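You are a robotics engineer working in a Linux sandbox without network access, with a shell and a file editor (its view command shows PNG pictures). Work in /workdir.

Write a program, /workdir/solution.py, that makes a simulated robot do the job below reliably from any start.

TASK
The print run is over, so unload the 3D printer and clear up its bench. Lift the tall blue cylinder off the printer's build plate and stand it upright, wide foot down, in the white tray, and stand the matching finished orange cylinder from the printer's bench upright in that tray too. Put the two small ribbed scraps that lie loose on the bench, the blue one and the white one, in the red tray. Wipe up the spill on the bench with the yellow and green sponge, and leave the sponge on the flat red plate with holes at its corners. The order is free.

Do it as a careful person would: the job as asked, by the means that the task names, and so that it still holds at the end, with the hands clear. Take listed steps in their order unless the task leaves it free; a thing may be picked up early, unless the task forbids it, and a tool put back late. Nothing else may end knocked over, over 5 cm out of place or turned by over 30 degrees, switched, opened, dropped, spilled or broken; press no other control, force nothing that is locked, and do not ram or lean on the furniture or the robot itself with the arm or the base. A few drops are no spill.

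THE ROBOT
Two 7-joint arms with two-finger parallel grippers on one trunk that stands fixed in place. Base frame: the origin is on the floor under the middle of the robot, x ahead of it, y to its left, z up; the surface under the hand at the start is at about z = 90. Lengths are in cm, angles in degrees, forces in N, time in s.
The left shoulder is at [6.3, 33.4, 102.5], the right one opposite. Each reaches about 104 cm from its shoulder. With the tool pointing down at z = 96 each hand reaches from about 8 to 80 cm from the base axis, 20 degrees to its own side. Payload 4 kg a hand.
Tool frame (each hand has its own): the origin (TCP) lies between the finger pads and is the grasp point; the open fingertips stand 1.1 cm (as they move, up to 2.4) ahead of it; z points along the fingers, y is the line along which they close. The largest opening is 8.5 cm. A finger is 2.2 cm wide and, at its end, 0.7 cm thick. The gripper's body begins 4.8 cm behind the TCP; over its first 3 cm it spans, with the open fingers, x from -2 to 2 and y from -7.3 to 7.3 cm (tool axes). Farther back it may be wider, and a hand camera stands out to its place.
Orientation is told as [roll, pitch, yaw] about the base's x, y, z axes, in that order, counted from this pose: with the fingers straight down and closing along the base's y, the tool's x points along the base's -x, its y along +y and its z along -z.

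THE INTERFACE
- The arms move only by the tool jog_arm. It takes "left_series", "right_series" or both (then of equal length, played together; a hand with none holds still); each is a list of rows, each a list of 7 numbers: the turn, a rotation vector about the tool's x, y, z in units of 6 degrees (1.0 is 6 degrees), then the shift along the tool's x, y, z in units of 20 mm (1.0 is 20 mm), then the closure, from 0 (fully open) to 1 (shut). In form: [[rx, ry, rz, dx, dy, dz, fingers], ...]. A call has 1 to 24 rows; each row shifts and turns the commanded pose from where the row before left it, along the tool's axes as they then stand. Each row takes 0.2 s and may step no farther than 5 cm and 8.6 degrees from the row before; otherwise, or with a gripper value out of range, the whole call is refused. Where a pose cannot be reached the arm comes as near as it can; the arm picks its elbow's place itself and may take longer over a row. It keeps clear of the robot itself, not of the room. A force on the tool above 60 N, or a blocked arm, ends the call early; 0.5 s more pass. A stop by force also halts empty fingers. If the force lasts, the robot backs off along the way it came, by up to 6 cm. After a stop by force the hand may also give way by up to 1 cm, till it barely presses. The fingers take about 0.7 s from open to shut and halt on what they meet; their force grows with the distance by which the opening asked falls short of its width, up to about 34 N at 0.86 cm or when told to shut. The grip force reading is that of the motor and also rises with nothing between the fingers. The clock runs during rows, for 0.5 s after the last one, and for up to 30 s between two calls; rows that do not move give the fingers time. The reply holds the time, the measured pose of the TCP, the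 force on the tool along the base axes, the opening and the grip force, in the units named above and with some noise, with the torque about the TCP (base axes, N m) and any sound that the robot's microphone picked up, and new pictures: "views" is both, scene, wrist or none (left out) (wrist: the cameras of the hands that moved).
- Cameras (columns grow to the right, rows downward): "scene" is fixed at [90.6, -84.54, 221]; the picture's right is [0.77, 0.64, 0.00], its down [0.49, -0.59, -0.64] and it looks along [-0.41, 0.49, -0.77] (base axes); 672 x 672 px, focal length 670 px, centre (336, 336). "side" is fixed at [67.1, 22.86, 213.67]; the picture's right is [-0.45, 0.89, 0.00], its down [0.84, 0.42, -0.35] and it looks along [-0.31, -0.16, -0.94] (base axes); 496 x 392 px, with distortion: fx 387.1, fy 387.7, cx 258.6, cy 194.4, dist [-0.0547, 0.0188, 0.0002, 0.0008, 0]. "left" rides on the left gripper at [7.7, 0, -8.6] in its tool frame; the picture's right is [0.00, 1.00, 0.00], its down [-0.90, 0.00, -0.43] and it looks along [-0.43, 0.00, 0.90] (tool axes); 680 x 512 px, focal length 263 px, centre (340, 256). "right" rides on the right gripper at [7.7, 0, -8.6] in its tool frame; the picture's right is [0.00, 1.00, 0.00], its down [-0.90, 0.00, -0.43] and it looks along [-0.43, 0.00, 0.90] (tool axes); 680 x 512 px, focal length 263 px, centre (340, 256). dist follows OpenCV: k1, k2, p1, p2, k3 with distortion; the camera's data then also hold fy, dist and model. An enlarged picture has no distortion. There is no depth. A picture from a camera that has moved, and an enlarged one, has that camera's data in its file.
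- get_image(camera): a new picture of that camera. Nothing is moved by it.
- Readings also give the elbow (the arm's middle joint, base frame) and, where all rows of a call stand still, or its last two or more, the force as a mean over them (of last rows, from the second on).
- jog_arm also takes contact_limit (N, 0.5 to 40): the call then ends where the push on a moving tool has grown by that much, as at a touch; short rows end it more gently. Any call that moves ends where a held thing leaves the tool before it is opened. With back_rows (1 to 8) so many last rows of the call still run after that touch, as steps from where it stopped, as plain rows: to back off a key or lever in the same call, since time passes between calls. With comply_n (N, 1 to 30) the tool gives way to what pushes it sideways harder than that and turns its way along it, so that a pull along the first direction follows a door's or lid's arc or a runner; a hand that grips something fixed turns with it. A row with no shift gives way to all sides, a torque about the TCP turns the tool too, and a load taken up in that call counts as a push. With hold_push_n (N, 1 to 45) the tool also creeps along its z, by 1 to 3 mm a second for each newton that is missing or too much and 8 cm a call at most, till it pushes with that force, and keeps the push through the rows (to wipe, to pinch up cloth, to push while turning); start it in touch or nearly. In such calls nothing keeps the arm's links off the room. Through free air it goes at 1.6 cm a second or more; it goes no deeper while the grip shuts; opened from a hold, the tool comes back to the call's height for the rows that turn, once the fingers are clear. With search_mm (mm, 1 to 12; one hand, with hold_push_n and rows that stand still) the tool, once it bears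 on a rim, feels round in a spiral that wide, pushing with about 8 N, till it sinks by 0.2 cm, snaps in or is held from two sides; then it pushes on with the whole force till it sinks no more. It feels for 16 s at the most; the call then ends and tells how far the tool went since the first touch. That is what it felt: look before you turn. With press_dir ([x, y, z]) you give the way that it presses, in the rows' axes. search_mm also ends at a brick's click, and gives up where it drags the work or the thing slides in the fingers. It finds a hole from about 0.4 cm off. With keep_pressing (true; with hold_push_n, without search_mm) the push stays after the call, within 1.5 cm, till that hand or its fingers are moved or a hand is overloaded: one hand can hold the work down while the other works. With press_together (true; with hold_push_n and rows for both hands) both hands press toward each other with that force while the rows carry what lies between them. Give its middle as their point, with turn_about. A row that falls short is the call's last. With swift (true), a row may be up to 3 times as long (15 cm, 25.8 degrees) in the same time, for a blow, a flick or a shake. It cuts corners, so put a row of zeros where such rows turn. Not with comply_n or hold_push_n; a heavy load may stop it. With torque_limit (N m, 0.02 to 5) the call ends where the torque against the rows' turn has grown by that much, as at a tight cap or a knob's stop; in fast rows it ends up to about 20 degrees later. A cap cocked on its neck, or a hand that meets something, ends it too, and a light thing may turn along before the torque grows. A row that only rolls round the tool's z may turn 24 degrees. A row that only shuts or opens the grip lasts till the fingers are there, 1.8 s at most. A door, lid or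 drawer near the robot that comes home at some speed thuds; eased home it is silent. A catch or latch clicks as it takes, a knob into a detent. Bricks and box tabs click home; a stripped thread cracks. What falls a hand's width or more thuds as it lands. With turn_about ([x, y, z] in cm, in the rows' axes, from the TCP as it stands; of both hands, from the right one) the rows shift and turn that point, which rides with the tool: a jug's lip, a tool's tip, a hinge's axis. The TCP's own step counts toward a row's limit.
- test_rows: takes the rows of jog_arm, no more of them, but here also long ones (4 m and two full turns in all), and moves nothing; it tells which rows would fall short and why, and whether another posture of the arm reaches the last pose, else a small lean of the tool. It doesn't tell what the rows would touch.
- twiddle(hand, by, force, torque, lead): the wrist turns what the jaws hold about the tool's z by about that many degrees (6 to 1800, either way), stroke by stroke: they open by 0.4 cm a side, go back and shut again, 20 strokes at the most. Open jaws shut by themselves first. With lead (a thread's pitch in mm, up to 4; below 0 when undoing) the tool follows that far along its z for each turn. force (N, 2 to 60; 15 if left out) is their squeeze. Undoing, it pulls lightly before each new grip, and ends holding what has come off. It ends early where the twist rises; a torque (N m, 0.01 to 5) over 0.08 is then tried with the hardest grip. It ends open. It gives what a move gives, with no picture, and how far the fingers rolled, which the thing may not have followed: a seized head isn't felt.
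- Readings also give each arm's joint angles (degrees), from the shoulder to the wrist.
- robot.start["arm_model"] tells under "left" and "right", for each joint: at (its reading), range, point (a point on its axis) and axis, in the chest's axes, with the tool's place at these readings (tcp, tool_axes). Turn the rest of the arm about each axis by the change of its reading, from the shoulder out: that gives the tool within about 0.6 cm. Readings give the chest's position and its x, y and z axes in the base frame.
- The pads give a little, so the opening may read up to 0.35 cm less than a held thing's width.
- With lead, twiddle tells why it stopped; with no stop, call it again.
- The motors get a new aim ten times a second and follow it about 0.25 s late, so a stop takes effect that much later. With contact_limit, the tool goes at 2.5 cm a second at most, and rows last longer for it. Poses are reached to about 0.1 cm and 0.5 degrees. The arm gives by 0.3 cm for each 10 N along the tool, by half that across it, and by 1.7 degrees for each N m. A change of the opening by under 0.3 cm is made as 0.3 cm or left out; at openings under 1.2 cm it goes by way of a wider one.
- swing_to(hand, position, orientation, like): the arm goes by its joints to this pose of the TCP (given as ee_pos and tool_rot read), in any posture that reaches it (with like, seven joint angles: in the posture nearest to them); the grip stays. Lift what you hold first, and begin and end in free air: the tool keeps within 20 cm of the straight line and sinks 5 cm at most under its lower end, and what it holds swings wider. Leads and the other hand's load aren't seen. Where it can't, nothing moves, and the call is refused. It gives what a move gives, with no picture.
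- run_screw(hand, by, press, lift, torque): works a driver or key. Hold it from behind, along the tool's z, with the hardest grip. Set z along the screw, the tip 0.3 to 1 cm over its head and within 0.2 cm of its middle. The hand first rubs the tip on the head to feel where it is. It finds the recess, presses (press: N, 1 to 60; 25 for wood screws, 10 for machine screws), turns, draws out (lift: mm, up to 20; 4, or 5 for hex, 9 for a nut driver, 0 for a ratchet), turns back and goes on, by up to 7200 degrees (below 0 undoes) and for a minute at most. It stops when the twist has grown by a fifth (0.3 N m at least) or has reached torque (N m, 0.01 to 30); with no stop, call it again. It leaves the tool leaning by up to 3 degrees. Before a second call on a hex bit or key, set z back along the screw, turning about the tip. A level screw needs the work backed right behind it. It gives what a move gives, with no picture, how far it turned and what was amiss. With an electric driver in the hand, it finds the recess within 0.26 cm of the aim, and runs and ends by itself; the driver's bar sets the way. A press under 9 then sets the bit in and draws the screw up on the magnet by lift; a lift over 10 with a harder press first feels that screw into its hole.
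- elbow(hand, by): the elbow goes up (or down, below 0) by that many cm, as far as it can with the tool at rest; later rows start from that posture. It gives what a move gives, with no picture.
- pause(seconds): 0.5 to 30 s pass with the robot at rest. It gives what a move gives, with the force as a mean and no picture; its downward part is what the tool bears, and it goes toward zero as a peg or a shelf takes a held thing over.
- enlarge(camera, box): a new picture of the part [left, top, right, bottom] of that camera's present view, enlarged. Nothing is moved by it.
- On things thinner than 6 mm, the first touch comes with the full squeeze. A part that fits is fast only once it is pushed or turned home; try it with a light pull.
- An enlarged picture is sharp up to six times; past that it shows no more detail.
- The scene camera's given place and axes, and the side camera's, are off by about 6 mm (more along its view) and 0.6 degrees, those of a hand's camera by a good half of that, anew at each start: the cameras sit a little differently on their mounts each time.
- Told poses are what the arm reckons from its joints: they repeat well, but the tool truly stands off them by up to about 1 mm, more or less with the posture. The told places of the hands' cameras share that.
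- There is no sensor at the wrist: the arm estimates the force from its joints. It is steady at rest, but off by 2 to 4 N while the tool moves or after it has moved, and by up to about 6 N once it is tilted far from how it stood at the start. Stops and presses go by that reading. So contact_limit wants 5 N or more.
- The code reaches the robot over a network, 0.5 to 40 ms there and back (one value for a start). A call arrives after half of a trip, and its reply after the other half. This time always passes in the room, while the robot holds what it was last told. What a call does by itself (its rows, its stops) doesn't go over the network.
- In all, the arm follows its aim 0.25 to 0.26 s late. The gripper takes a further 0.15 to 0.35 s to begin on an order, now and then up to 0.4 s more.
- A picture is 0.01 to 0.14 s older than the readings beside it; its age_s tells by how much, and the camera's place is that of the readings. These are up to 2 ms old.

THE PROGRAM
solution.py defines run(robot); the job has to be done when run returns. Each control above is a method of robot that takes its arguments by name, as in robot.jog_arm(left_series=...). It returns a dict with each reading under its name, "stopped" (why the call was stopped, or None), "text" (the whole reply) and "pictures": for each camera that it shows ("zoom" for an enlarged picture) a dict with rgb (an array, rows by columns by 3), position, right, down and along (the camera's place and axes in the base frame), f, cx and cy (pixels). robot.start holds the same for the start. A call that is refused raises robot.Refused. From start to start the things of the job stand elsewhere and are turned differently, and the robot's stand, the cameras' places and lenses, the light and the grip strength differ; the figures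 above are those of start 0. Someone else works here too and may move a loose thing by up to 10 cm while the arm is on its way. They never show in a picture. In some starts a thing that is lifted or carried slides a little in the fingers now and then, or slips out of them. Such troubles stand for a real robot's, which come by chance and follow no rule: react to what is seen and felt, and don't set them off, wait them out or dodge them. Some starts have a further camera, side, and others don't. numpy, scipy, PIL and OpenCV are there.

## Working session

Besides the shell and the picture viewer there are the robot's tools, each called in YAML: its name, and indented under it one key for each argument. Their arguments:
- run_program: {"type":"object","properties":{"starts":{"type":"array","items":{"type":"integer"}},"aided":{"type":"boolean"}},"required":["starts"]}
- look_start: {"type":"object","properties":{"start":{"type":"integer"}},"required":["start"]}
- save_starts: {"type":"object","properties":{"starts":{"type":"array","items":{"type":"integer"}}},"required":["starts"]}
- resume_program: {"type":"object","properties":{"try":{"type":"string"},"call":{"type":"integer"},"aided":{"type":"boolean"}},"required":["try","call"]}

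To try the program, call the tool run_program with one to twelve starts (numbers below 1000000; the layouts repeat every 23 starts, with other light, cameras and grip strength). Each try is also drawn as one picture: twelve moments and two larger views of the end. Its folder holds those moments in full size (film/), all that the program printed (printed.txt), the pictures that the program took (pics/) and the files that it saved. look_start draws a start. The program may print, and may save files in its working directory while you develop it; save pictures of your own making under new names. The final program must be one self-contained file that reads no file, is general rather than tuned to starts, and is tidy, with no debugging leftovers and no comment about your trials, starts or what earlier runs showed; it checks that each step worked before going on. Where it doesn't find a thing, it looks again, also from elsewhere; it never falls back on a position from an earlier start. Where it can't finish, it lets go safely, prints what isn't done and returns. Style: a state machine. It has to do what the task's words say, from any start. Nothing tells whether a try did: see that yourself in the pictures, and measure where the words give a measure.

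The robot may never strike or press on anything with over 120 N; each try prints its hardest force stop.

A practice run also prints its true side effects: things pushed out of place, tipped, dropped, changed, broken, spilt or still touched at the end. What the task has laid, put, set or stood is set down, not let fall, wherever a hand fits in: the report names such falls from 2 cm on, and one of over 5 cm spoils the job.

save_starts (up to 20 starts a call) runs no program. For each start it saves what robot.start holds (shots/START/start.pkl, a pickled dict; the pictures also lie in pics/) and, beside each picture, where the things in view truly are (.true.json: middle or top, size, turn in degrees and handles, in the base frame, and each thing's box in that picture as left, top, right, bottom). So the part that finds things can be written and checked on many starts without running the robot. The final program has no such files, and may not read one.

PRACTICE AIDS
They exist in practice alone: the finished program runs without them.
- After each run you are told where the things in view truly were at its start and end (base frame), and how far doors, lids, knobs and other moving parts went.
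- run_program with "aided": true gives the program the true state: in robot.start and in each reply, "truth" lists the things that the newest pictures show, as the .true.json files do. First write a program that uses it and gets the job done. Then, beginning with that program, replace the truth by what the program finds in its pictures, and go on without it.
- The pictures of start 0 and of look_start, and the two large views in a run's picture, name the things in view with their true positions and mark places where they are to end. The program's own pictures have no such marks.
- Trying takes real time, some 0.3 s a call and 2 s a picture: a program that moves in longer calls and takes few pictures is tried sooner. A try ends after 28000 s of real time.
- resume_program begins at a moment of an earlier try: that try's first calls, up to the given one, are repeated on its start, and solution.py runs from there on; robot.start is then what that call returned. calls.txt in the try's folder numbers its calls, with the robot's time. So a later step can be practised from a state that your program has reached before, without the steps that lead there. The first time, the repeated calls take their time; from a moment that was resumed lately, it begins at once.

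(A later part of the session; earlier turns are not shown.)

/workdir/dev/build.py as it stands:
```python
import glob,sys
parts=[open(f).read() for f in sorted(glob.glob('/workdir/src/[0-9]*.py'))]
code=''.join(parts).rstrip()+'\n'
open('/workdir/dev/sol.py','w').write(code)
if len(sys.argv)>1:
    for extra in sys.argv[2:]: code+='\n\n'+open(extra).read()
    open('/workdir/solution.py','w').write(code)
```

```bash
cd /workdir && awk '/DROP blue cyl/{f=1} f' runs/023_start31/log.txt | grep -v "litter\|clutter\|fingers\|^== CH\|^== REC\|PRINT\|UNTW" | cut -c1-175 | head -75
```

```text
  DROP blue cylinder [ 48.19   9.2  100.99]
!! SETBACK DROP [ 48.   9. 101.]
== FIND blue cylinder call 267 cpu 30
 look 270_right [32, -16, 122, 266, 0, 0] w 6.0 j [43, 1, 10, 74, 0, 106, 87]
  find white tray [ 29.9  -14.07  90.  ] yaw 143 | [(np.float32(0.096), (1.0), (1.0), ([14, 14, 14, 14]))]
 look 273_right [45, 2, 120, 201, 7, 13] w 6.0 j [48, 20, 18, 56, -13, 91, 26]
  find blue cylinder [ 45.37 -11.41  93.05] yaw -31 axis [-0.85  0.51 -0.12] | [(0.87)]
 look 276_right [37, -10, 115, 202, 1, 0] w 6.0 j [50, 9, 17, 78, -2, 93, 26]
  find blue cylinder [ 45.47 -11.49  93.05] yaw -31 axis [-0.85  0.51 -0.12] | [(0.9)]
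== REACH blue cylinder call 276 cpu 32
!! SETBACK there is no clear way to grasp it
== FIND blue cylinder call 276 cpu 32
 look 279_right [29, -16, 122, 202, 0, 0] w 6.0 j [52, -3, 14, 77, 1, 106, 22]
  find white tray [ 30.24 -14.08  90.  ] yaw 143 | [(np.float32(0.097), (1.0), (1.0), ([14, 14, 14, 14]))]
 look 282_right [35, -8, 115, 159, 0, 0] w 6.0 j [52, 9, 15, 77, -2, 94, -17]
  find blue cylinder [ 45.44 -11.54  93.05] yaw -31 axis [-0.85  0.51 -0.12] | [(0.92)]
== REACH blue cylinder call 282 cpu 33
  grasp right [ 36.5   -6.19  92.83 287.02   0.     0.  ] open 6.5 room 0.26 4.9s
== GRIP blue cylinder call 285 cpu 38
 look 286_right [36, -6, 101, 287, 0, 0] w 6.53 j [41, 16, 0, 96, 0, 69, 108]
  find blue cylinder [ 45.53 -11.6   93.05] yaw -31 axis [-0.85  0.51 -0.12] | [(0.92)]
 look 288_right [37, -6, 99, 287, 0, 0] w 6.53 j [41, 17, 0, 98, 0, 66, 108]
  find blue cylinder [ 45.57 -11.55  93.05] yaw -31 axis [-0.85  0.5  -0.12] | [(0.92)]
  feel left 0.05 [36.63 -6.26 92.86]
== CARRY blue cylinder call 294 cpu 38
  place ([35.7, -18.9, 100.7, 309.8, -33.4, 90.9], 1.83, 1.7) 0.3s
 look 299_right [36, -19, 106, 310, -34, 91] w 3.83 j [-27, 48, -9, 110, -52, 106, 158]
  in hand (array([0., 0., 0.]), array([0., 0., 0.])) [0.74 0.75]
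== SET_DOWN blue cylinder call 299 cpu 38
  feel left 0.08 [ 35.63 -18.84 101.91]
  stop row 11 (right hand): the force on the tool changed by as much as [ 35.66 -18.92 101.07] w 3.83
  feel left 1.84 [ 35.66 -18.92 101.07]
 look 308_right [38, -19, 122, 316, 0, 0] w 6.0 j [-5, 9, -36, 67, 5, 106, 131]
  find blue cylinder [ 36.58 -17.7   90.38] yaw 0 | [(0.94)]
== FIND orange cylinder call 308 cpu 39
 look 311_right [33, -14, 122, 324, 0, 0] w 6.0 j [-1, 6, -41, 70, 4, 106, 141]
  find white tray [20.25 -5.75 90.  ] yaw 109 | [(np.float32(0.078), (0.8), (1.0), ([ 6, 14, 11, 14]))]
 look 314_right [23, -5, 122, 319, 0, 0] w 6.0 j [16, 7, -52, 69, 6, 106, 134]
  find white tray [20.1  -5.63 90.  ] yaw 110 | [(np.float32(0.088), (1.0), (1.0), ([14, 14, 14, 14]))]
 look 317_right [32, -60, 121, 325, 0, 0] w 6.0 j [-37, 10, 11, 65, -2, 106, 148]
  find orange cylinder [ 32.01 -56.52  90.  ] yaw 0 | [(0.83)]
== REACH orange cylinder call 317 cpu 40
  grasp right [ 32.01 -56.52 100.6  311.88   0.     0.  ] open 7.5 room 3.0 0.6s
== GRIP orange cylinder call 320 cpu 40
 look 321_right [32, -56, 110, 312, 0, 0] w 7.51 j [-34, 5, 10, 91, -1, 84, 133]
  find orange cylinder [ 32.09 -56.41  90.  ] yaw 0 | [(0.87)]
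 look 323_right [32, -56, 107, 312, 0, 0] w 7.51 j [-34, 6, 9, 96, -1, 78, 134]
  find orange cylinder [ 32.1  -56.38  90.  ] yaw 0 | [(0.88)]
  feel left 0.08 [ 32.13 -56.37 100.53]
== CARRY orange cylinder call 329 cpu 41
  DROP orange cylinder [ 29.   -42.7   98.31]
!! SETBACK DROP [ 29. -43.  98.]
== FIND orange cylinder call 336 cpu 41
 look 339_right [22, -5, 122, 319, 0, 0] w 5.97 j [18, 6, -49, 70, 5, 106, 135]
  find white tray [20.21 -5.6  90.  ] yaw 109 | [(np.float32(0.093), (1.0), (1.0), ([14, 14, 14, 14]))]
 look 342_right [31, -46, 121, 327, 0, 0] w 5.97 j [-24, -4, 3, 79, 0, 104, 147]
  find orange cylinder [ 27.82 -50.3   93.05] yaw 82 axis [-0.14 -0.98 -0.12] | [(0.83)]
 look 345_right [26, -62, 115, 315, 0, 0] w 5.97 j [-39, 5, 18, 82, -2, 93, 137]
  find orange cylinder [ 28.08 -49.64  93.05] yaw 81 axis [-0.16 -0.98 -0.12] | [(0.9)]
== REACH orange cylinder call 345 cpu 42
  grasp right [ 26.34 -60.49  92.85 152.05   7.14  44.43] open 6.5 room 3.0 0.7s
== GRIP orange cylinder call 349 cpu 42
 look 350_right [26, -60, 101, 152, 7, 45] w 6.47 j [-47, 39, 42, 84, -32, 112, -6]
  find orange cylinder None | [(0.63)]
!! SETBACK it is no longer there
== FIND orange cylinder call 351 cpu 43
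 look 355_right [18, -7, 122, 155, 0, 0] w 6.47 j [28, -2, -34, 76, -1, 106, -22]
  find white tray [20.69 -5.29 90.  ] yaw 110 | [(np.float32(0.099), (1.0), (1.0), ([14, 14, 14, 14]))]
 look 359_right [26, -55, 115, 146, 0, 0] w 6.47 j [-20, -4, 25, 90, 2, 93, -35]
  find orange cylinder [ 28.12 -49.7   93.05] yaw 81 axis [-0.15 -0.98 -0.12] | [(0.9)]
== REACH orange cylinder call 359 cpu 43
  grasp right [ 26.43 -60.55  92.85 332.16   6.9   44.47] open 6.5 room 3.0 0.7s
== GRIP orange cylinder call 362 cpu 44
 look 363_right [26, -61, 101, 332, 7, 44] w 6.47 j [-66, 35, 9, 82, -22, 105, 159]
  find orange cylinder [ 28.08 -49.54  93.05] yaw 81 axis [-0.16 -0.98 -0.12] | [(0.95)]
```

```bash
cd /workdir && awk '/DROP sponge/{f=1} f' runs/023_start26/log.txt | grep -v "litter\|clutter\|^== CH\|^== REC\|PRINT\|UNTW" | cut -c1-175 | head -24
```

```text
  DROP sponge [ 37.58  19.66 105.57]
  fingers 8.5 8.48
  fingers 4.9 4.86
!! SETBACK DROP [ 38.  20. 106.]
 look 166_left [38, 20, 109, 64, 0, 0] w 4.86 j [40, 4, 19, 95, -1, 81, 119]
  in hand None [0. 0.]
  fingers 4.86 4.86
== FIND sponge call 166 cpu 21
 look 169_left [46, 34, 114, 59, 0, 0] w 4.86 j [25, 12, 34, 77, -7, 92, 129]
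  MOVED sponge [37.58 19.66 90.  ] yaw 40 -> [35.93 19.09 90.  ] yaw 39
  find red plate [44.04 30.81 90.  ] yaw 90 | [(0.98)]
 look 172_left [39, 21, 113, 61, 0, 0] w 4.86 j [40, 4, 22, 86, -1, 90, 122]
  find sponge [36.06 18.78 90.  ] yaw 47 | [(0.81)]
== REACH sponge call 172 cpu 22
  fingers 7.0 7.01
  grasp left [ 34.7   17.31  93.   256.86   0.     0.  ] open 7.0 room 1.29 1.2s
== GRIP sponge call 176 cpu 23
 look 177_left [35, 17, 102, 257, 0, 0] w 7.01 j [55, 4, 29, 108, -2, 68, -72]
  find sponge [36.48 18.74 90.  ] yaw 48 | [(0.79)]
  feel left 0.07 [35.17 17.25 93.04]
  fingers 4.9 4.86
 look 184_left [35, 17, 102, 256, 0, 0] w 4.86 j [53, 5, 28, 107, -3, 69, -72]
  in hand (array([ 1.52, -0.  ,  4.36]), array([  2., 101.,   0.])) [0.39 0.73]
== CARRY sponge call 184 cpu 23
```

```bash
cd /workdir && ls && wc -l src/* dev/*.py && python3 dev/build.py x dev/debug.py && wc -l solution.py
```

```text
dev
pics
runs
shots
solution.py
src
start0
   296 src/1_shapes.py
   151 src/2_vision.py
   462 src/3_finders.py
   351 src/4_arm.py
   177 src/5_plans.py
   569 src/6_job.py
    44 dev/ba.py
    43 dev/base.py
     7 dev/build.py
     7 dev/crop.py
    38 dev/d.py
    86 dev/debug.py
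    24 dev/drop.py
     4 dev/e.py
    20 dev/e1.py
    13 dev/e2.py
    32 dev/e3.py
    32 dev/e4.py
    20 dev/e5.py
   104 dev/ed1.py
    14 dev/ed2.py
   231 dev/ed3.py
    32 dev/fcal.py
    26 dev/fk.py
  2077 dev/good_022_debug.py
    38 dev/k.py
    11 dev/mont.py
    22 dev/pic.py
    15 dev/r.py
    12 dev/s.py
  2006 dev/sol.py
    12 dev/summ.py
    16 dev/t1.py
    11 dev/t2.py
    12 dev/t3.py
    13 dev/t4.py
    16 dev/t5.py
    18 dev/t6.py
    13 dev/t7.py
    25 dev/t8.py
    11 dev/tile.py
    27 dev/u.py
    21 dev/x_drag.py
    19 dev/x_elbow.py
  7178 total
2094 solution.py
```

```bash
cd /workdir && cat src/6_job.py
```

```text
# ---------------------------------------------------------------------------- the job

CHORES = {WHITE_SCRAP: RED_TRAY, BLUE_SCRAP: RED_TRAY, SPONGE: PLATE,
          BLUE_CYLINDER: WHITE_TRAY, ORANGE_CYLINDER: WHITE_TRAY}
MOST_TRIES, MOST_WIPES, MOST_INSPECTIONS = 9, 6, 3
LOOK_FROM = {WHITE_TRAY: 38, RED_TRAY: 32, PLATE: 31, SPONGE: 29, SPILL: 31, BLUE_SCRAP: 28, WHITE_SCRAP: 28,
             BLUE_CYLINDER: 32, ORANGE_CYLINDER: 32}
UNKNOWN_ROOM = [Block(np.array([100.0, 0.0]), 0, (48, 200), 0, 200), Block(np.array([60.0, 0.0]), 0, (45, 200), 0, 106)]


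class State(Enum):
    SURVEY = auto()
    CHOOSE = auto()
    FIND = auto()
    REACH = auto()
    DRAW_OUT = auto()
    GRIP = auto()
    WIPE = auto()
    CARRY = auto()
    SET_DOWN = auto()
    CHECK = auto()
    RECOVER = auto()
    INSPECT = auto()
    FINISH = auto()
    END = auto()


class Job:
    """The state machine: each state is the method of its name, and gives the next state."""

    def __init__(self, robot):
        self.arms = [Arm(robot, hand) for hand in ("right", "left")]
        self.first_views = {arm: View(robot.start["pictures"][arm.hand], arm.tool, arm.width)
                            for arm in self.arms if arm.hand in robot.start["pictures"]}
        self.bench = Bench()
        self.arm, self.name, self.plan = self.arms[0], None, None
        self.done, self.slipped, self.tries = set(), set(), Counter()
        self.wiped = False

    def run(self):
        state = State.SURVEY
        while state is not State.END:
            try:
                state = getattr(self, state.name.lower())()
            except Setback as setback:
                print(f"{state.name.lower()} ({self.name}): {setback}")
                state = State.END if state is State.FINISH else State.RECOVER
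        self.report()

    # -- states

    def survey(self):
        """Look over the bench with both hands, find the printer, then the rest."""
        self.tries[State.SURVEY] += 1
        views = [view for arm in self.arms for view in self.look_around(arm)]
        if not self.find_the_printer(views):
            raise Setback("the printer is nowhere to be seen")
        for name in (RED_TRAY, SPONGE, PLATE, WHITE_TRAY, *CYLINDERS, SPILL, *SCRAPS):
            self.bench.locate(name, views)
        for view in views:
            self.bench.note_ground(view)
        return State.CHOOSE

    def choose(self):
        """Take the chores in turn; one that keeps failing waits till the others have been tried."""
        waiting = [name for name in CHORES if name not in self.done and self.tries[name] < MOST_TRIES]
        if not waiting:
            return State.INSPECT
        self.name = min(waiting, key=lambda name: self.tries[name] // 3)
        return State.FIND

    def find(self):
        """Look closely at where the thing is to go, and then at the thing."""
        needs_wiping = self.name == SPONGE and not self.wiped and self.tries[SPILL] == 0
        if needs_wiping and not self.sight(SPILL):
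            self.tries[SPILL] = MOST_WIPES
        for name in (CHORES[self.name], self.name):
            if not self.sight(name):
                self.tries[self.name] += 2
                raise Setback(f"the {name} is nowhere to be seen")
        fell_there = self.name in self.slipped and self.tries[self.name] < 4
        if self.in_place(self.name) and not self.wants_wiping() and not fell_there:
            self.done.add(self.name)
            return State.CHOOSE
        return State.REACH

    def reach(self):
        """Choose the arm and the grasp, and bring the hand to the start of its way in."""
        thing = self.bench.things[self.name]
        blocks = self.bench.blocks(self.name) + [MAST]
        may_be_drawn = self.name in SCRAPS and thing.pose.origin[2] == BENCH and self.tries[State.DRAW_OUT] < 3
        least, plenty = (0.1, 0.8) if self.name in SCRAPS or self.in_printer(thing) else (0.25, 1.5)
        grasps = list(self.grasps(thing))
        options = []
        for arm in self.arms:
            for plan in distinct_plans(arm.ranked(grasps, blocks, least + 0.2 * may_be_drawn, plenty), 3):
                cost = plan.cost + self.outlook(arm.imagined(plan, thing)) + self.stretch(arm, thing.middle) / 25
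                options.append((cost, arm, plan))
        for _, arm, plan in sorted(options, key=lambda option: option[0]):
            self.take_turn(arm)
            arm.fingers(plan.opening)
            if self.reach_level(arm, plan) if self.in_printer(thing) else self.approach(arm, plan):
                return State.GRIP
        if may_be_drawn:
            return State.DRAW_OUT
        raise Setback("there is no clear way to grasp it")

    def draw_out(self):
        """Slide a scrap that lies too tight for a grasp into the open, under the shut fingertips."""
        self.tries[State.DRAW_OUT] += 1
        scrap, blocks = self.bench.things[self.name], self.bench.blocks(self.name) + [MAST]
        ways, least = self.bench.ways_into_the_open(scrap)[:3], 0.35 - 0.2 * self.tries[State.DRAW_OUT]
        for way, arm in itertools.product(ways, sorted(self.arms, key=lambda arm: self.stretch(arm, scrap.middle))):
            for plan in itertools.islice(arm.ranked(scrap_presses(scrap, way), blocks, least, 0.8), 8):
                stroke = Plan(plan.pose, -way, 0.0, 0.0)
                if arm.slack(stroke.hover) > 0 and arm.room(stroke, blocks, least, 1) >= least:
                    self.take_turn(arm)
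                    arm.fingers(0)
                    if self.approach(arm, plan):
                        self.drag(arm, plan, way)
                        scrap.pose = scrap.pose.shifted(way)
                        return State.FIND
        raise Setback("there is no clear way to grasp it or to draw it out")

    def grip(self):
        """Go in, watching that the thing is still there, close the fingers and lift."""
        arm, plan = self.arm, self.plan
        thing = self.bench.things[self.name]
        arm.way_out = [plan.hover]
        self.follow_thing(thing)
        if self.name in CYLINDERS:
            arm.slide(plan.pose.shifted(-6.2 * unit(plan.way_in)), contact_limit=10)
            self.follow_thing(thing)
        arm.slide(plan.pose.shifted(-1.5 * unit(plan.way_in)), contact_limit=8)
        if arm.feel(plan.pose, 0.3, 7) > 0.35:
            raise Setback("the hand met something on its way in")
        arm.fingers(SPONGE_SQUEEZED if self.name == SPONGE else 0)
        arm.held = pinched(self.bench.things.pop(self.name), arm.tool)
        if not self.width_fits(arm):
            raise Setback(f"the fingers closed to {arm.width} cm")
        lift = 0.8 * UP if self.in_printer(thing) else np.zeros(3)
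        over_tray = self.name in SCRAPS and self.bench.things[RED_TRAY].depth_in(thing.middle) > 0
        arm.way_out = [arm.tool.shifted(lift), plan.pose.shifted(lift - (0.62 if over_tray else 1) * plan.way_in)]
        arm.back_out()
        if not self.holds(arm):
            raise Setback("it is not in the hand")
        return State.WIPE if self.wants_wiping() else State.CARRY

    def wipe(self):
        """Rub the sponge over what is left of the spill, then look whether it is gone."""
        arm, spill = self.arm, self.bench.things[SPILL]
        self.tries[SPILL] += 1
        stain = points_within(grown_outline(spill.outline, 0.7), 0.7)
        for start, end in wiping_lanes(arm, stain, self.obstacles(arm)):
            self.stroke(arm, start, end)
        view = self.look_at([arm], spill.outline, LOOK_FROM[SPILL])
        if view is None:
            raise Setback("there is no place to see the spill from")
        self.wiped = self.is_clean(view)
        return State.WIPE if self.wants_wiping() else State.CARRY

    def carry(self):
        """Bring the thing over its place, and see that this place has not moved meanwhile."""
        arm, goal = self.arm, self.bench.things[CHORES[self.name]]
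        giving_up = self.tries[self.name] >= MOST_TRIES
        if not any(self.bring_to(arm, self.ways_down(arm, only_resting)) for only_resting in (giving_up, True)):
            raise Setback("there is no clear place to set it down")
        view = self.look(arm)
        if goal.depth_in(arm.load().middle) < 0 or view.sees(goal.skin()).mean() < 0.5:
            return State.SET_DOWN
        seen = self.bench.locate(goal.name, [view])
        if seen is None and not self.sight(goal.name, [arm]):
            raise Setback(f"the {goal.name} is nowhere to be seen")
        if seen is None or moved(goal, seen) > 1.2:
            self.tries[self.name] += 0.5
            return State.CARRY
        return State.SET_DOWN

    def set_down(self):
        """Lower the thing till it bears on what is below, let go and rise clear of it."""
        arm, plan = self.arm, self.plan
        arm.way_out = [plan.hover]
        load = Thing(self.name, plan.pose @ arm.held.pose)
        floor = self.bench.floor_at(load.middle, self.name)
        rest = plan.pose if self.name in SCRAPS else plan.pose.shifted((floor - load.skin()[:, 2].min()) * UP)
        overshoot = 0.0 if self.name in SCRAPS else 1.5
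        left = arm.feel(rest.shifted(1.2 * UP), 1.0, 7)
        early = left + 1.2 if left > 0.3 else arm.feel(rest.shifted(-overshoot * UP), 0.12, 5.5) - overshoot
        if early > 1.1:
            raise Setback(f"it met something {early:.1f} cm above its place")
        self.let_go(arm, plan.opening)
        self.slipped.discard(self.name)
        return State.CHECK

    def check(self):
        """Look at what was set down."""
        if self.sight(self.name) and self.in_place(self.name) and not self.wants_wiping():
            self.done.add(self.name)
        else:
            self.tries[self.name] += 1
        return State.CHOOSE

    def recover(self):
        """After a setback: see whether the hand still holds the thing, and get back into the open."""
        if self.name is None:
            return State.SURVEY if self.tries[State.SURVEY] < 3 else State.FINISH
        arm = self.arm
        self.tries[self.name] += 1
        if self.plan is not None:
            arm.failures.append(self.plan)
        if self.tries[self.name] > MOST_TRIES + 4:
            return State.FINISH
        if arm.held is not None and not self.holds(arm):
            lost = arm.load()
            arm.held = None
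            self.slipped.add(lost.name)
            arm.fingers(CYLINDER_LET_GO if lost.name in CYLINDERS else max(arm.width, 0.5))
            self.bench.things[lost.name] = self.dropped(lost)
        way_out, arm.way_out = arm.way_out, []
        for pose in way_out:
            arm.slide(pose)
        if arm.held is None:
            return State.CHOOSE
        return State.WIPE if self.wants_wiping() else State.CARRY

    def inspect(self):
        """See that everything is still where it was put, and reopen any chore that does not hold."""
        self.tries[State.INSPECT] += 1
        before = set(self.done)
        for goal in (WHITE_TRAY, RED_TRAY, PLATE):
            names = [name for name in before if CHORES[name] == goal]
            view = self.look_closely(goal, self.arms) if names else None
            for name in names:
                found = view is not None and self.bench.locate(name, [view]) is not None
                if not (found and self.in_place(name)):
                    self.done.discard(name)
        for spill in self.bench.known(SPILL) if self.wiped else ():
            view = self.look_at(self.arms, spill.outline, LOOK_FROM[SPILL])
            if view is not None and not self.is_clean(view):
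                self.wiped = False
                self.done.discard(SPONGE)
        again = self.done != before and self.tries[State.INSPECT] < MOST_INSPECTIONS
        return State.CHOOSE if again else State.FINISH

    def finish(self):
        """Put down anything still held, and take both hands clear."""
        for arm in self.arms:
            if arm.held is not None:
                arm.feel(arm.tool.shifted((BENCH - arm.load().skin()[:, 2].min()) * UP), 0.3, 6)
                self.let_go(arm, min(arm.width + 2.5, FULLY_OPEN))
        for arm in self.arms:
            self.park(arm)
        return State.END

    def report(self):
        missing = [f"the {name} is not {'on' if goal == PLATE else 'in'} the {goal}"
                   for name, goal in CHORES.items() if name not in self.done]
        missing += [] if self.wiped else ["the spill is not wiped up"]
        print("Not done: " + "; ".join(missing) + "." if missing else "The job is done.")

    # -- getting about

    def other(self, arm):
        return self.arms[1 - self.arms.index(arm)]

    def obstacles(self, arm):
        room = [] if PRINTER in self.bench.things else UNKNOWN_ROOM
        return self.bench.blocks() + room + self.other(arm).blocks() + [MAST]

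    @staticmethod
    def stretch(arm, point):
        return float(np.linalg.norm((point - arm.shoulder)[:2]))

    def go(self, arm, pose, onward=()):
        poses = arm.route(pose, self.obstacles(arm), onward)
        if poses is not None:
            arm.travel(poses)
        return poses is not None

    def approach(self, arm, plan, by=None):
        """Take up the plan and go to the start of its way in, directly or by a straight last stretch."""
        self.plan = plan
        if by is None:
            return self.go(arm, plan.hover, [plan.pose])
        if not self.go(arm, by, [plan.hover, plan.pose]):
            return False
        arm.slide(plan.hover)
        return True

    def reach_level(self, arm, plan):
        """A level hand is only handy in the arm's plain posture, so take that up on the way."""
        if not self.go(arm, arm.threshold(plan.hover)):
            return False
        if not arm.regular or abs(arm.joints[2]) > 25:
            arm.untwist()
        return arm.regular and self.approach(arm, plan) and arm.regular

    def park(self, arm):
        """Take an empty hand out to its own side, where there is room to untwist the arm."""
        if arm.twisted or arm.side * arm.tool.origin[1] < 50 or arm.tool.origin[2] < 120:
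            twist = np.clip(arm.present_stance()[3], 35, 325)
            stances = (np.array([x, arm.side * y, 124, twist, 0, 0]) for x, y in ((23, 58), (32, 54)))
            if not any(self.go(arm, arm.pose_of(stance)) for stance in stances):
                raise Setback(f"the {arm.hand} hand cannot get out of the way")
        if arm.twisted:
            arm.untwist(ahead=42)

    def take_turn(self, arm):
        """Make this the working arm, with the other one out of its way."""
        for idle in self.arms:
            if idle.held is None and (idle is not arm or idle.twisted):
                self.park(idle)
        self.arm = arm

    # -- looking

    def look(self, arm):
        """A picture from the hand; what it holds is measured anew and then left out of account."""
        view = arm.look()
        if arm.held is not None:
            if arm.held.name not in SCRAPS:
                seen = find_in_hand(view, arm.load())
                if seen is not None:
                    arm.take_load(seen)
            view.hide(arm.load())
        return view

    def look_around(self, arm):
        """Pictures of the middle of the bench and of this arm's side; they also calibrate its camera."""
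        views = []
        for x, y, yaw in ((35, 14, 0), (33, 45, 45), (30, 58, 85)):
            if self.go(arm, Pose(np.array([x, arm.side * y, 125.0]), attitude(arm.side * yaw))):
                views.append(arm.look())
        if not views:
            raise Setback("the hand cannot get over the bench")
        arm.mount = mount_error(views + [view for owner, view in self.first_views.items() if owner is arm])
        for view in views:
            view.correct(arm.mount)
        return views

    def find_the_printer(self, views):
        """Find the printer's buttons, looking along the bench if need be, and then look at them closely."""
        found = self.bench.locate(PRINTER, views)
        for y in (-20, -45, -65, 10, 35):
            if found is None:
                view = self.look_at(self.arms, np.array([[62.0, y, PRINT_BUTTON[2]]]), 48, (45, 35, 55))
                found = view and self.bench.locate(PRINTER, [view])
        if found is None:
            return False
        buttons = found.pose.outward(PRINT_BUTTON + lattice([-2], (0, -6), [0]))
        view = self.look_at(self.arms, buttons, 27, (40, 30, 50))
        if view is not None:
            self.bench.locate(PRINTER, [view])
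        return True

    def look_at(self, arms, points, distance, pitches=(0, 18, -15, 35), but=None):
        """A view of the points from the nearest of these arms that can get one, or None."""
        sights = self.bench.blocks(but)
        room = self.bench.blocks() + [MAST] + ([] if PRINTER in self.bench.things else UNKNOWN_ROOM)
        for arm in sorted(arms, key=lambda arm: self.stretch(arm, points.mean(0)) - 14 * (arm is self.arm)):
            plans = arm.ranked(viewpoints(arm, points, distance, sights, pitches), room, 2.0, 3.5)
            for plan in itertools.islice(plans, 4):
                self.take_turn(arm)
                if self.approach(arm, plan):
                    return self.look(arm)
        return None

    def look_closely(self, name, arms):
        """Look at where the thing was last seen; gives the view if it shows the thing."""
        for _ in range(2):
            old = self.bench.things[name]
            if self.in_printer(old):
                view = self.look_at(arms, old.skin()[::7], 44, (62, 55, 70), but=name)
            else:
                view = self.look_at(arms, landmarks(old), LOOK_FROM[name], but=name)
            if view is None:
                return None
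            self.bench.note_moves(view, but=[name])
            new = self.bench.locate(name, [view])
            if new is None:
                return None
            self.bench.note_ground(view)
            for tray in self.bench.known(RED_TRAY):
                if name in (RED_TRAY, *SCRAPS) and tray.depth_in(new.middle) > 0:
                    self.bench.litter = find_litter(view, tray, [new] if name in SCRAPS else [])
            if np.linalg.norm(new.middle - old.middle) < 5:
                break
        return view

    def sight(self, name, arms=None):
        """Get a close look at the thing, searching the bench for it if it is not where it was."""
        arms, printer = arms or self.arms, self.bench.things[PRINTER].pose.origin
        if name == BLUE_CYLINDER and name not in self.bench.things:
            self.bench.things[name] = flat_thing(name, *printer[:2], 0, BUILD_PLATE)
        places = [thing.middle * (1, 1, 0) for thing in self.bench.known(name)]
        if places and self.look_closely(name, arms):
            return True
        grid = [printer + (x, y, 0) for x in (-25, -46) for y in (-12, 12, -38, 38, -64)]
        grid.sort(key=lambda point: np.linalg.norm(point - (places or [printer])[0]))
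        for place in [place for place in places if self.bench.in_work_area(place)] + grid:
            view = self.look_at(arms, place + lattice((-2, 2), (-2, 2), [BENCH + 0.5]), 40)
            if view is not None:
                self.bench.note_moves(view, but=[name])
                if self.bench.locate(name, [view]) and self.look_closely(name, arms):
                    return True
        return False

    def follow_thing(self, thing):
        """Look once more at the thing about to be grasped, and aim at where it is now."""
        arm, plan = self.arm, self.plan
        view, old = self.look(arm), self.bench.things[thing.name]
        blocks = self.bench.blocks(thing.name)
        in_sight = thing.name not in SCRAPS or hidden_share(view.camera.origin, landmarks(old), blocks) < 0.1
        new = self.bench.find(thing.name, [view])
        if new is None and not in_sight:
            return
        if new is None:
            raise Setback("it is no longer there")
        if self.in_printer(new):
            sight = unit((new.middle - view.camera.origin) * (1, 1, 0))
            doubt = 0.4 + 0.003 * np.linalg.norm(new.middle - view.camera.origin) ** 2
            error = np.clip((new.middle - old.middle) @ sight, -doubt, doubt) if doubt > 1.5 else 0
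            new = Thing(new.name, new.pose.shifted(-error * sight))
        if moved(old, new) > (1.3 if in_sight and not self.in_printer(new) else 2.0):
            self.bench.things[thing.name] = new
            raise Setback("it has been moved")
        aimed = Plan(plan.pose.shifted(new.middle - old.middle), plan.way_in, plan.opening, plan.cost)
        if in_sight and arm.room(aimed, blocks, 0, 1) > min(0.3, arm.room(plan, blocks, 0, 1) - 0.05):
            self.bench.things[thing.name], plan.pose = new, aimed.pose

    def is_clean(self, view):
        remains, seen = spill_remains(view, self.bench.things[SPILL])
        return seen > 0.9 and len(remains) < 2

    # -- judging

    def wants_wiping(self):
        return self.name == SPONGE and not self.wiped and self.tries[SPILL] < MOST_WIPES

    @staticmethod
    def in_printer(thing):
        return thing.name in CYLINDERS and thing.upright and thing.pose.origin[2] > BUILD_PLATE - 1

    def in_place(self, name):
        thing, goal = self.bench.things[name], self.bench.things[CHORES[name]]
        if name in CYLINDERS:
            return thing.upright and goal.depth_in(thing.pose.origin) > FOOT_RADIUS + TRAY_WALL - 0.4
        return goal.depth_in(thing.middle) > (3.0 if name == SPONGE else TRAY_WALL + 0.3)

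    @staticmethod
    def width_fits(arm):
        low, high = (4.0, 6.5) if arm.held.name == SPONGE else (2.4, 4.2) if arm.held.name in CYLINDERS else (0.6, 3.4)
        return low < arm.width < high

    def holds(self, arm):
        """Rigid things show by the opening; the sponge has to be seen between the fingers."""
        arm.read(arm.robot.pause(seconds=0.5))
        if not self.width_fits(arm) or arm.held.name != SPONGE:
            return self.width_fits(arm)
        seen = find_in_hand(arm.look(), arm.load())
        if seen is not None:
            arm.take_load(seen)
        return seen is not None

    def dropped(self, thing):
        """The first place to look for a thing that has left the hand."""
        return flat_thing(thing.name, *thing.middle[:2], thing.yaw, self.bench.floor_at(thing.middle, thing.name))

    # -- handling

    def grasps(self, thing):
        if thing.name in SCRAPS:
            return scrap_grasps(thing)
        if thing.name == SPONGE:
            return sponge_grasps(thing)
        if self.in_printer(thing):
            return printer_grasps(thing, self.bench.things[PRINTER])
        return standing_cylinder_grasps(thing) if thing.upright else fallen_cylinder_grasps(thing)

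    def set_downs(self, arm):
        """Ways to put the held thing in its place."""
        held, goal = arm.held, self.bench.things[CHORES[self.name]]
        if held.name in SCRAPS:
            spots = lattice(np.arange(-3.6, 3.7, 1.2), np.arange(-2.4, 2.5, 1.2), [TRAY_FLOOR])
            places = [(goal.pose.outward(spot), 0.15 * np.linalg.norm(spot)) for spot in spots]
            return scrap_set_downs(held, places, min(arm.width, 3.2) + 1.2)
        if held.name == SPONGE:
            top = goal.pose.outward(SIZE[PLATE][2] * UP)
            places = [(top, goal.yaw + half_turn + askew, abs(askew) / 5)
                      for half_turn in (0, 180) for askew in (0, 10, -10, 20, -20)]
            return upright_set_downs(held, places, 4.0, SPONGE_LET_GO)
        others = [thing for thing in self.bench.known(*CYLINDERS) if thing.name != held.name]
        return upright_set_downs(held, tray_places(goal, others), 5.0, CYLINDER_LET_GO)

    def resting_places(self, arm):
        """Ways to put the held thing on a bare part of the bench, where it can be grasped anew."""
        goal = self.bench.things[CHORES[self.name]]
        places = [(spot, 10 + (np.linalg.norm(spot - goal.middle) + np.linalg.norm(spot - arm.tool.origin)) / 40)
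                  for spot in self.bench.bare_spots(2.5 if self.name in SCRAPS else 5.5)]
        if self.name in SCRAPS:
            return scrap_set_downs(arm.held, sorted(places, key=lambda place: place[1])[:20], arm.width + 1.5)
        places = [(spot, yaw, cost) for spot, cost in places for yaw in range(0, 360, 12)]
        return upright_set_downs(arm.held, places, 5.0, SPONGE_LET_GO if self.name == SPONGE else CYLINDER_LET_GO)

    def ways_down(self, arm, only_resting=False):
        """The ways to put the held thing down, the best first."""
        plans = itertools.chain(self.resting_places(arm), () if only_resting else self.set_downs(arm))
        blocks = self.bench.blocks(self.name, *[PLATE] * (self.name == SPONGE)) + [MAST]
        return arm.ranked(plans, blocks, *((0.15, 0.8) if self.name in SCRAPS else (0.7, 2.0)))

    def outlook(self, arm):
        """The cost of all that this arm still has to do with what it holds."""
        cost = min((plan.cost for plan in itertools.islice(self.ways_down(arm), 1)), default=50)
        if self.wants_wiping():
            places = [(self.bench.things[SPILL].middle, yaw, 0) for yaw in range(0, 360, 30)]
            cost += 20 * all(arm.slack(plan.pose) < 12 for plan in upright_set_downs(arm.held, places, 0, 0))
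        return cost

    def bring_to(self, arm, plans):
        return any(self.approach(arm, plan, entry) for plan in itertools.islice(plans, 5)
                   for entry in (*self.low_entries(arm, plan), None))

    def low_entries(self, arm, plan):
        """Poses beside the tray from which a scrap comes in just over the rim, so that it can't fall far."""
        if self.name not in SCRAPS or np.linalg.norm(plan.hover.origin - arm.tool.origin) < 10:
            return []
        stretches = [Plan(plan.hover, 13 * heading(yaw), arm.width, 0.0) for yaw in range(0, 360, 20)]
        for stretch in stretches:
            stretch.cost = np.linalg.norm(stretch.hover.origin - arm.tool.origin) / 5
        return [stretch.hover for stretch in itertools.islice(arm.ranked(stretches, self.obstacles(arm), 0.6, 1.0), 3)]

    def let_go(self, arm, opening):
        """Open the fingers and rise till they are above the thing."""
        thing = arm.load()
        arm.held = None
        arm.fingers(opening)
        self.bench.things[thing.name] = self.dropped(thing)
        rise = max(thing.skin()[:, 2].max(), BENCH + 3.5) + 3.0 - arm.tool.outward(fingertip(opening) * UP)[2]
        arm.way_out = [arm.tool.shifted(rise * UP)]
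        arm.back_out()

    @staticmethod
    def drag(arm, plan, way):
        """Come down on the scrap, draw it that way under a light push, and lift off."""
        arm.way_out = [plan.hover]
        arm.slide(plan.pose.shifted(-1.0 * unit(plan.way_in)), contact_limit=8)
        if arm.feel(plan.pose.shifted(-0.5 * UP), 0.15, 5) > 1.0:
            raise Setback("the hand met something on its way in")
        arm.follow(arm.line(arm.tool.shifted(way), 0.5), hold_push_n=5)
        arm.way_out = [arm.tool.shifted(-plan.way_in)]
        arm.back_out()

    def stroke(self, arm, start, end):
        """Press the sponge on the bench at one end of a lane, and rub to the other end and back."""
        if not self.go(arm, start.shifted(3.0 * UP)):
            return
        arm.way_out = [arm.tool]
        arm.slide(start.shifted(1.0 * UP), contact_limit=7)
        arm.feel(start.shifted(-0.7 * UP), 0.15, 5)
        for target in (end, start):
            arm.way_out = [Pose(((start.origin + end.origin) / 2) + 3.0 * UP, start.axes)]
            level = target.shifted((arm.tool.origin[2] - target.origin[2]) * UP)
            arm.slide(level, 1.0, hold_push_n=6)
        arm.way_out = [start.shifted(3.0 * UP)]
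        arm.back_out()


def run(robot):
    Job(robot).run()
```

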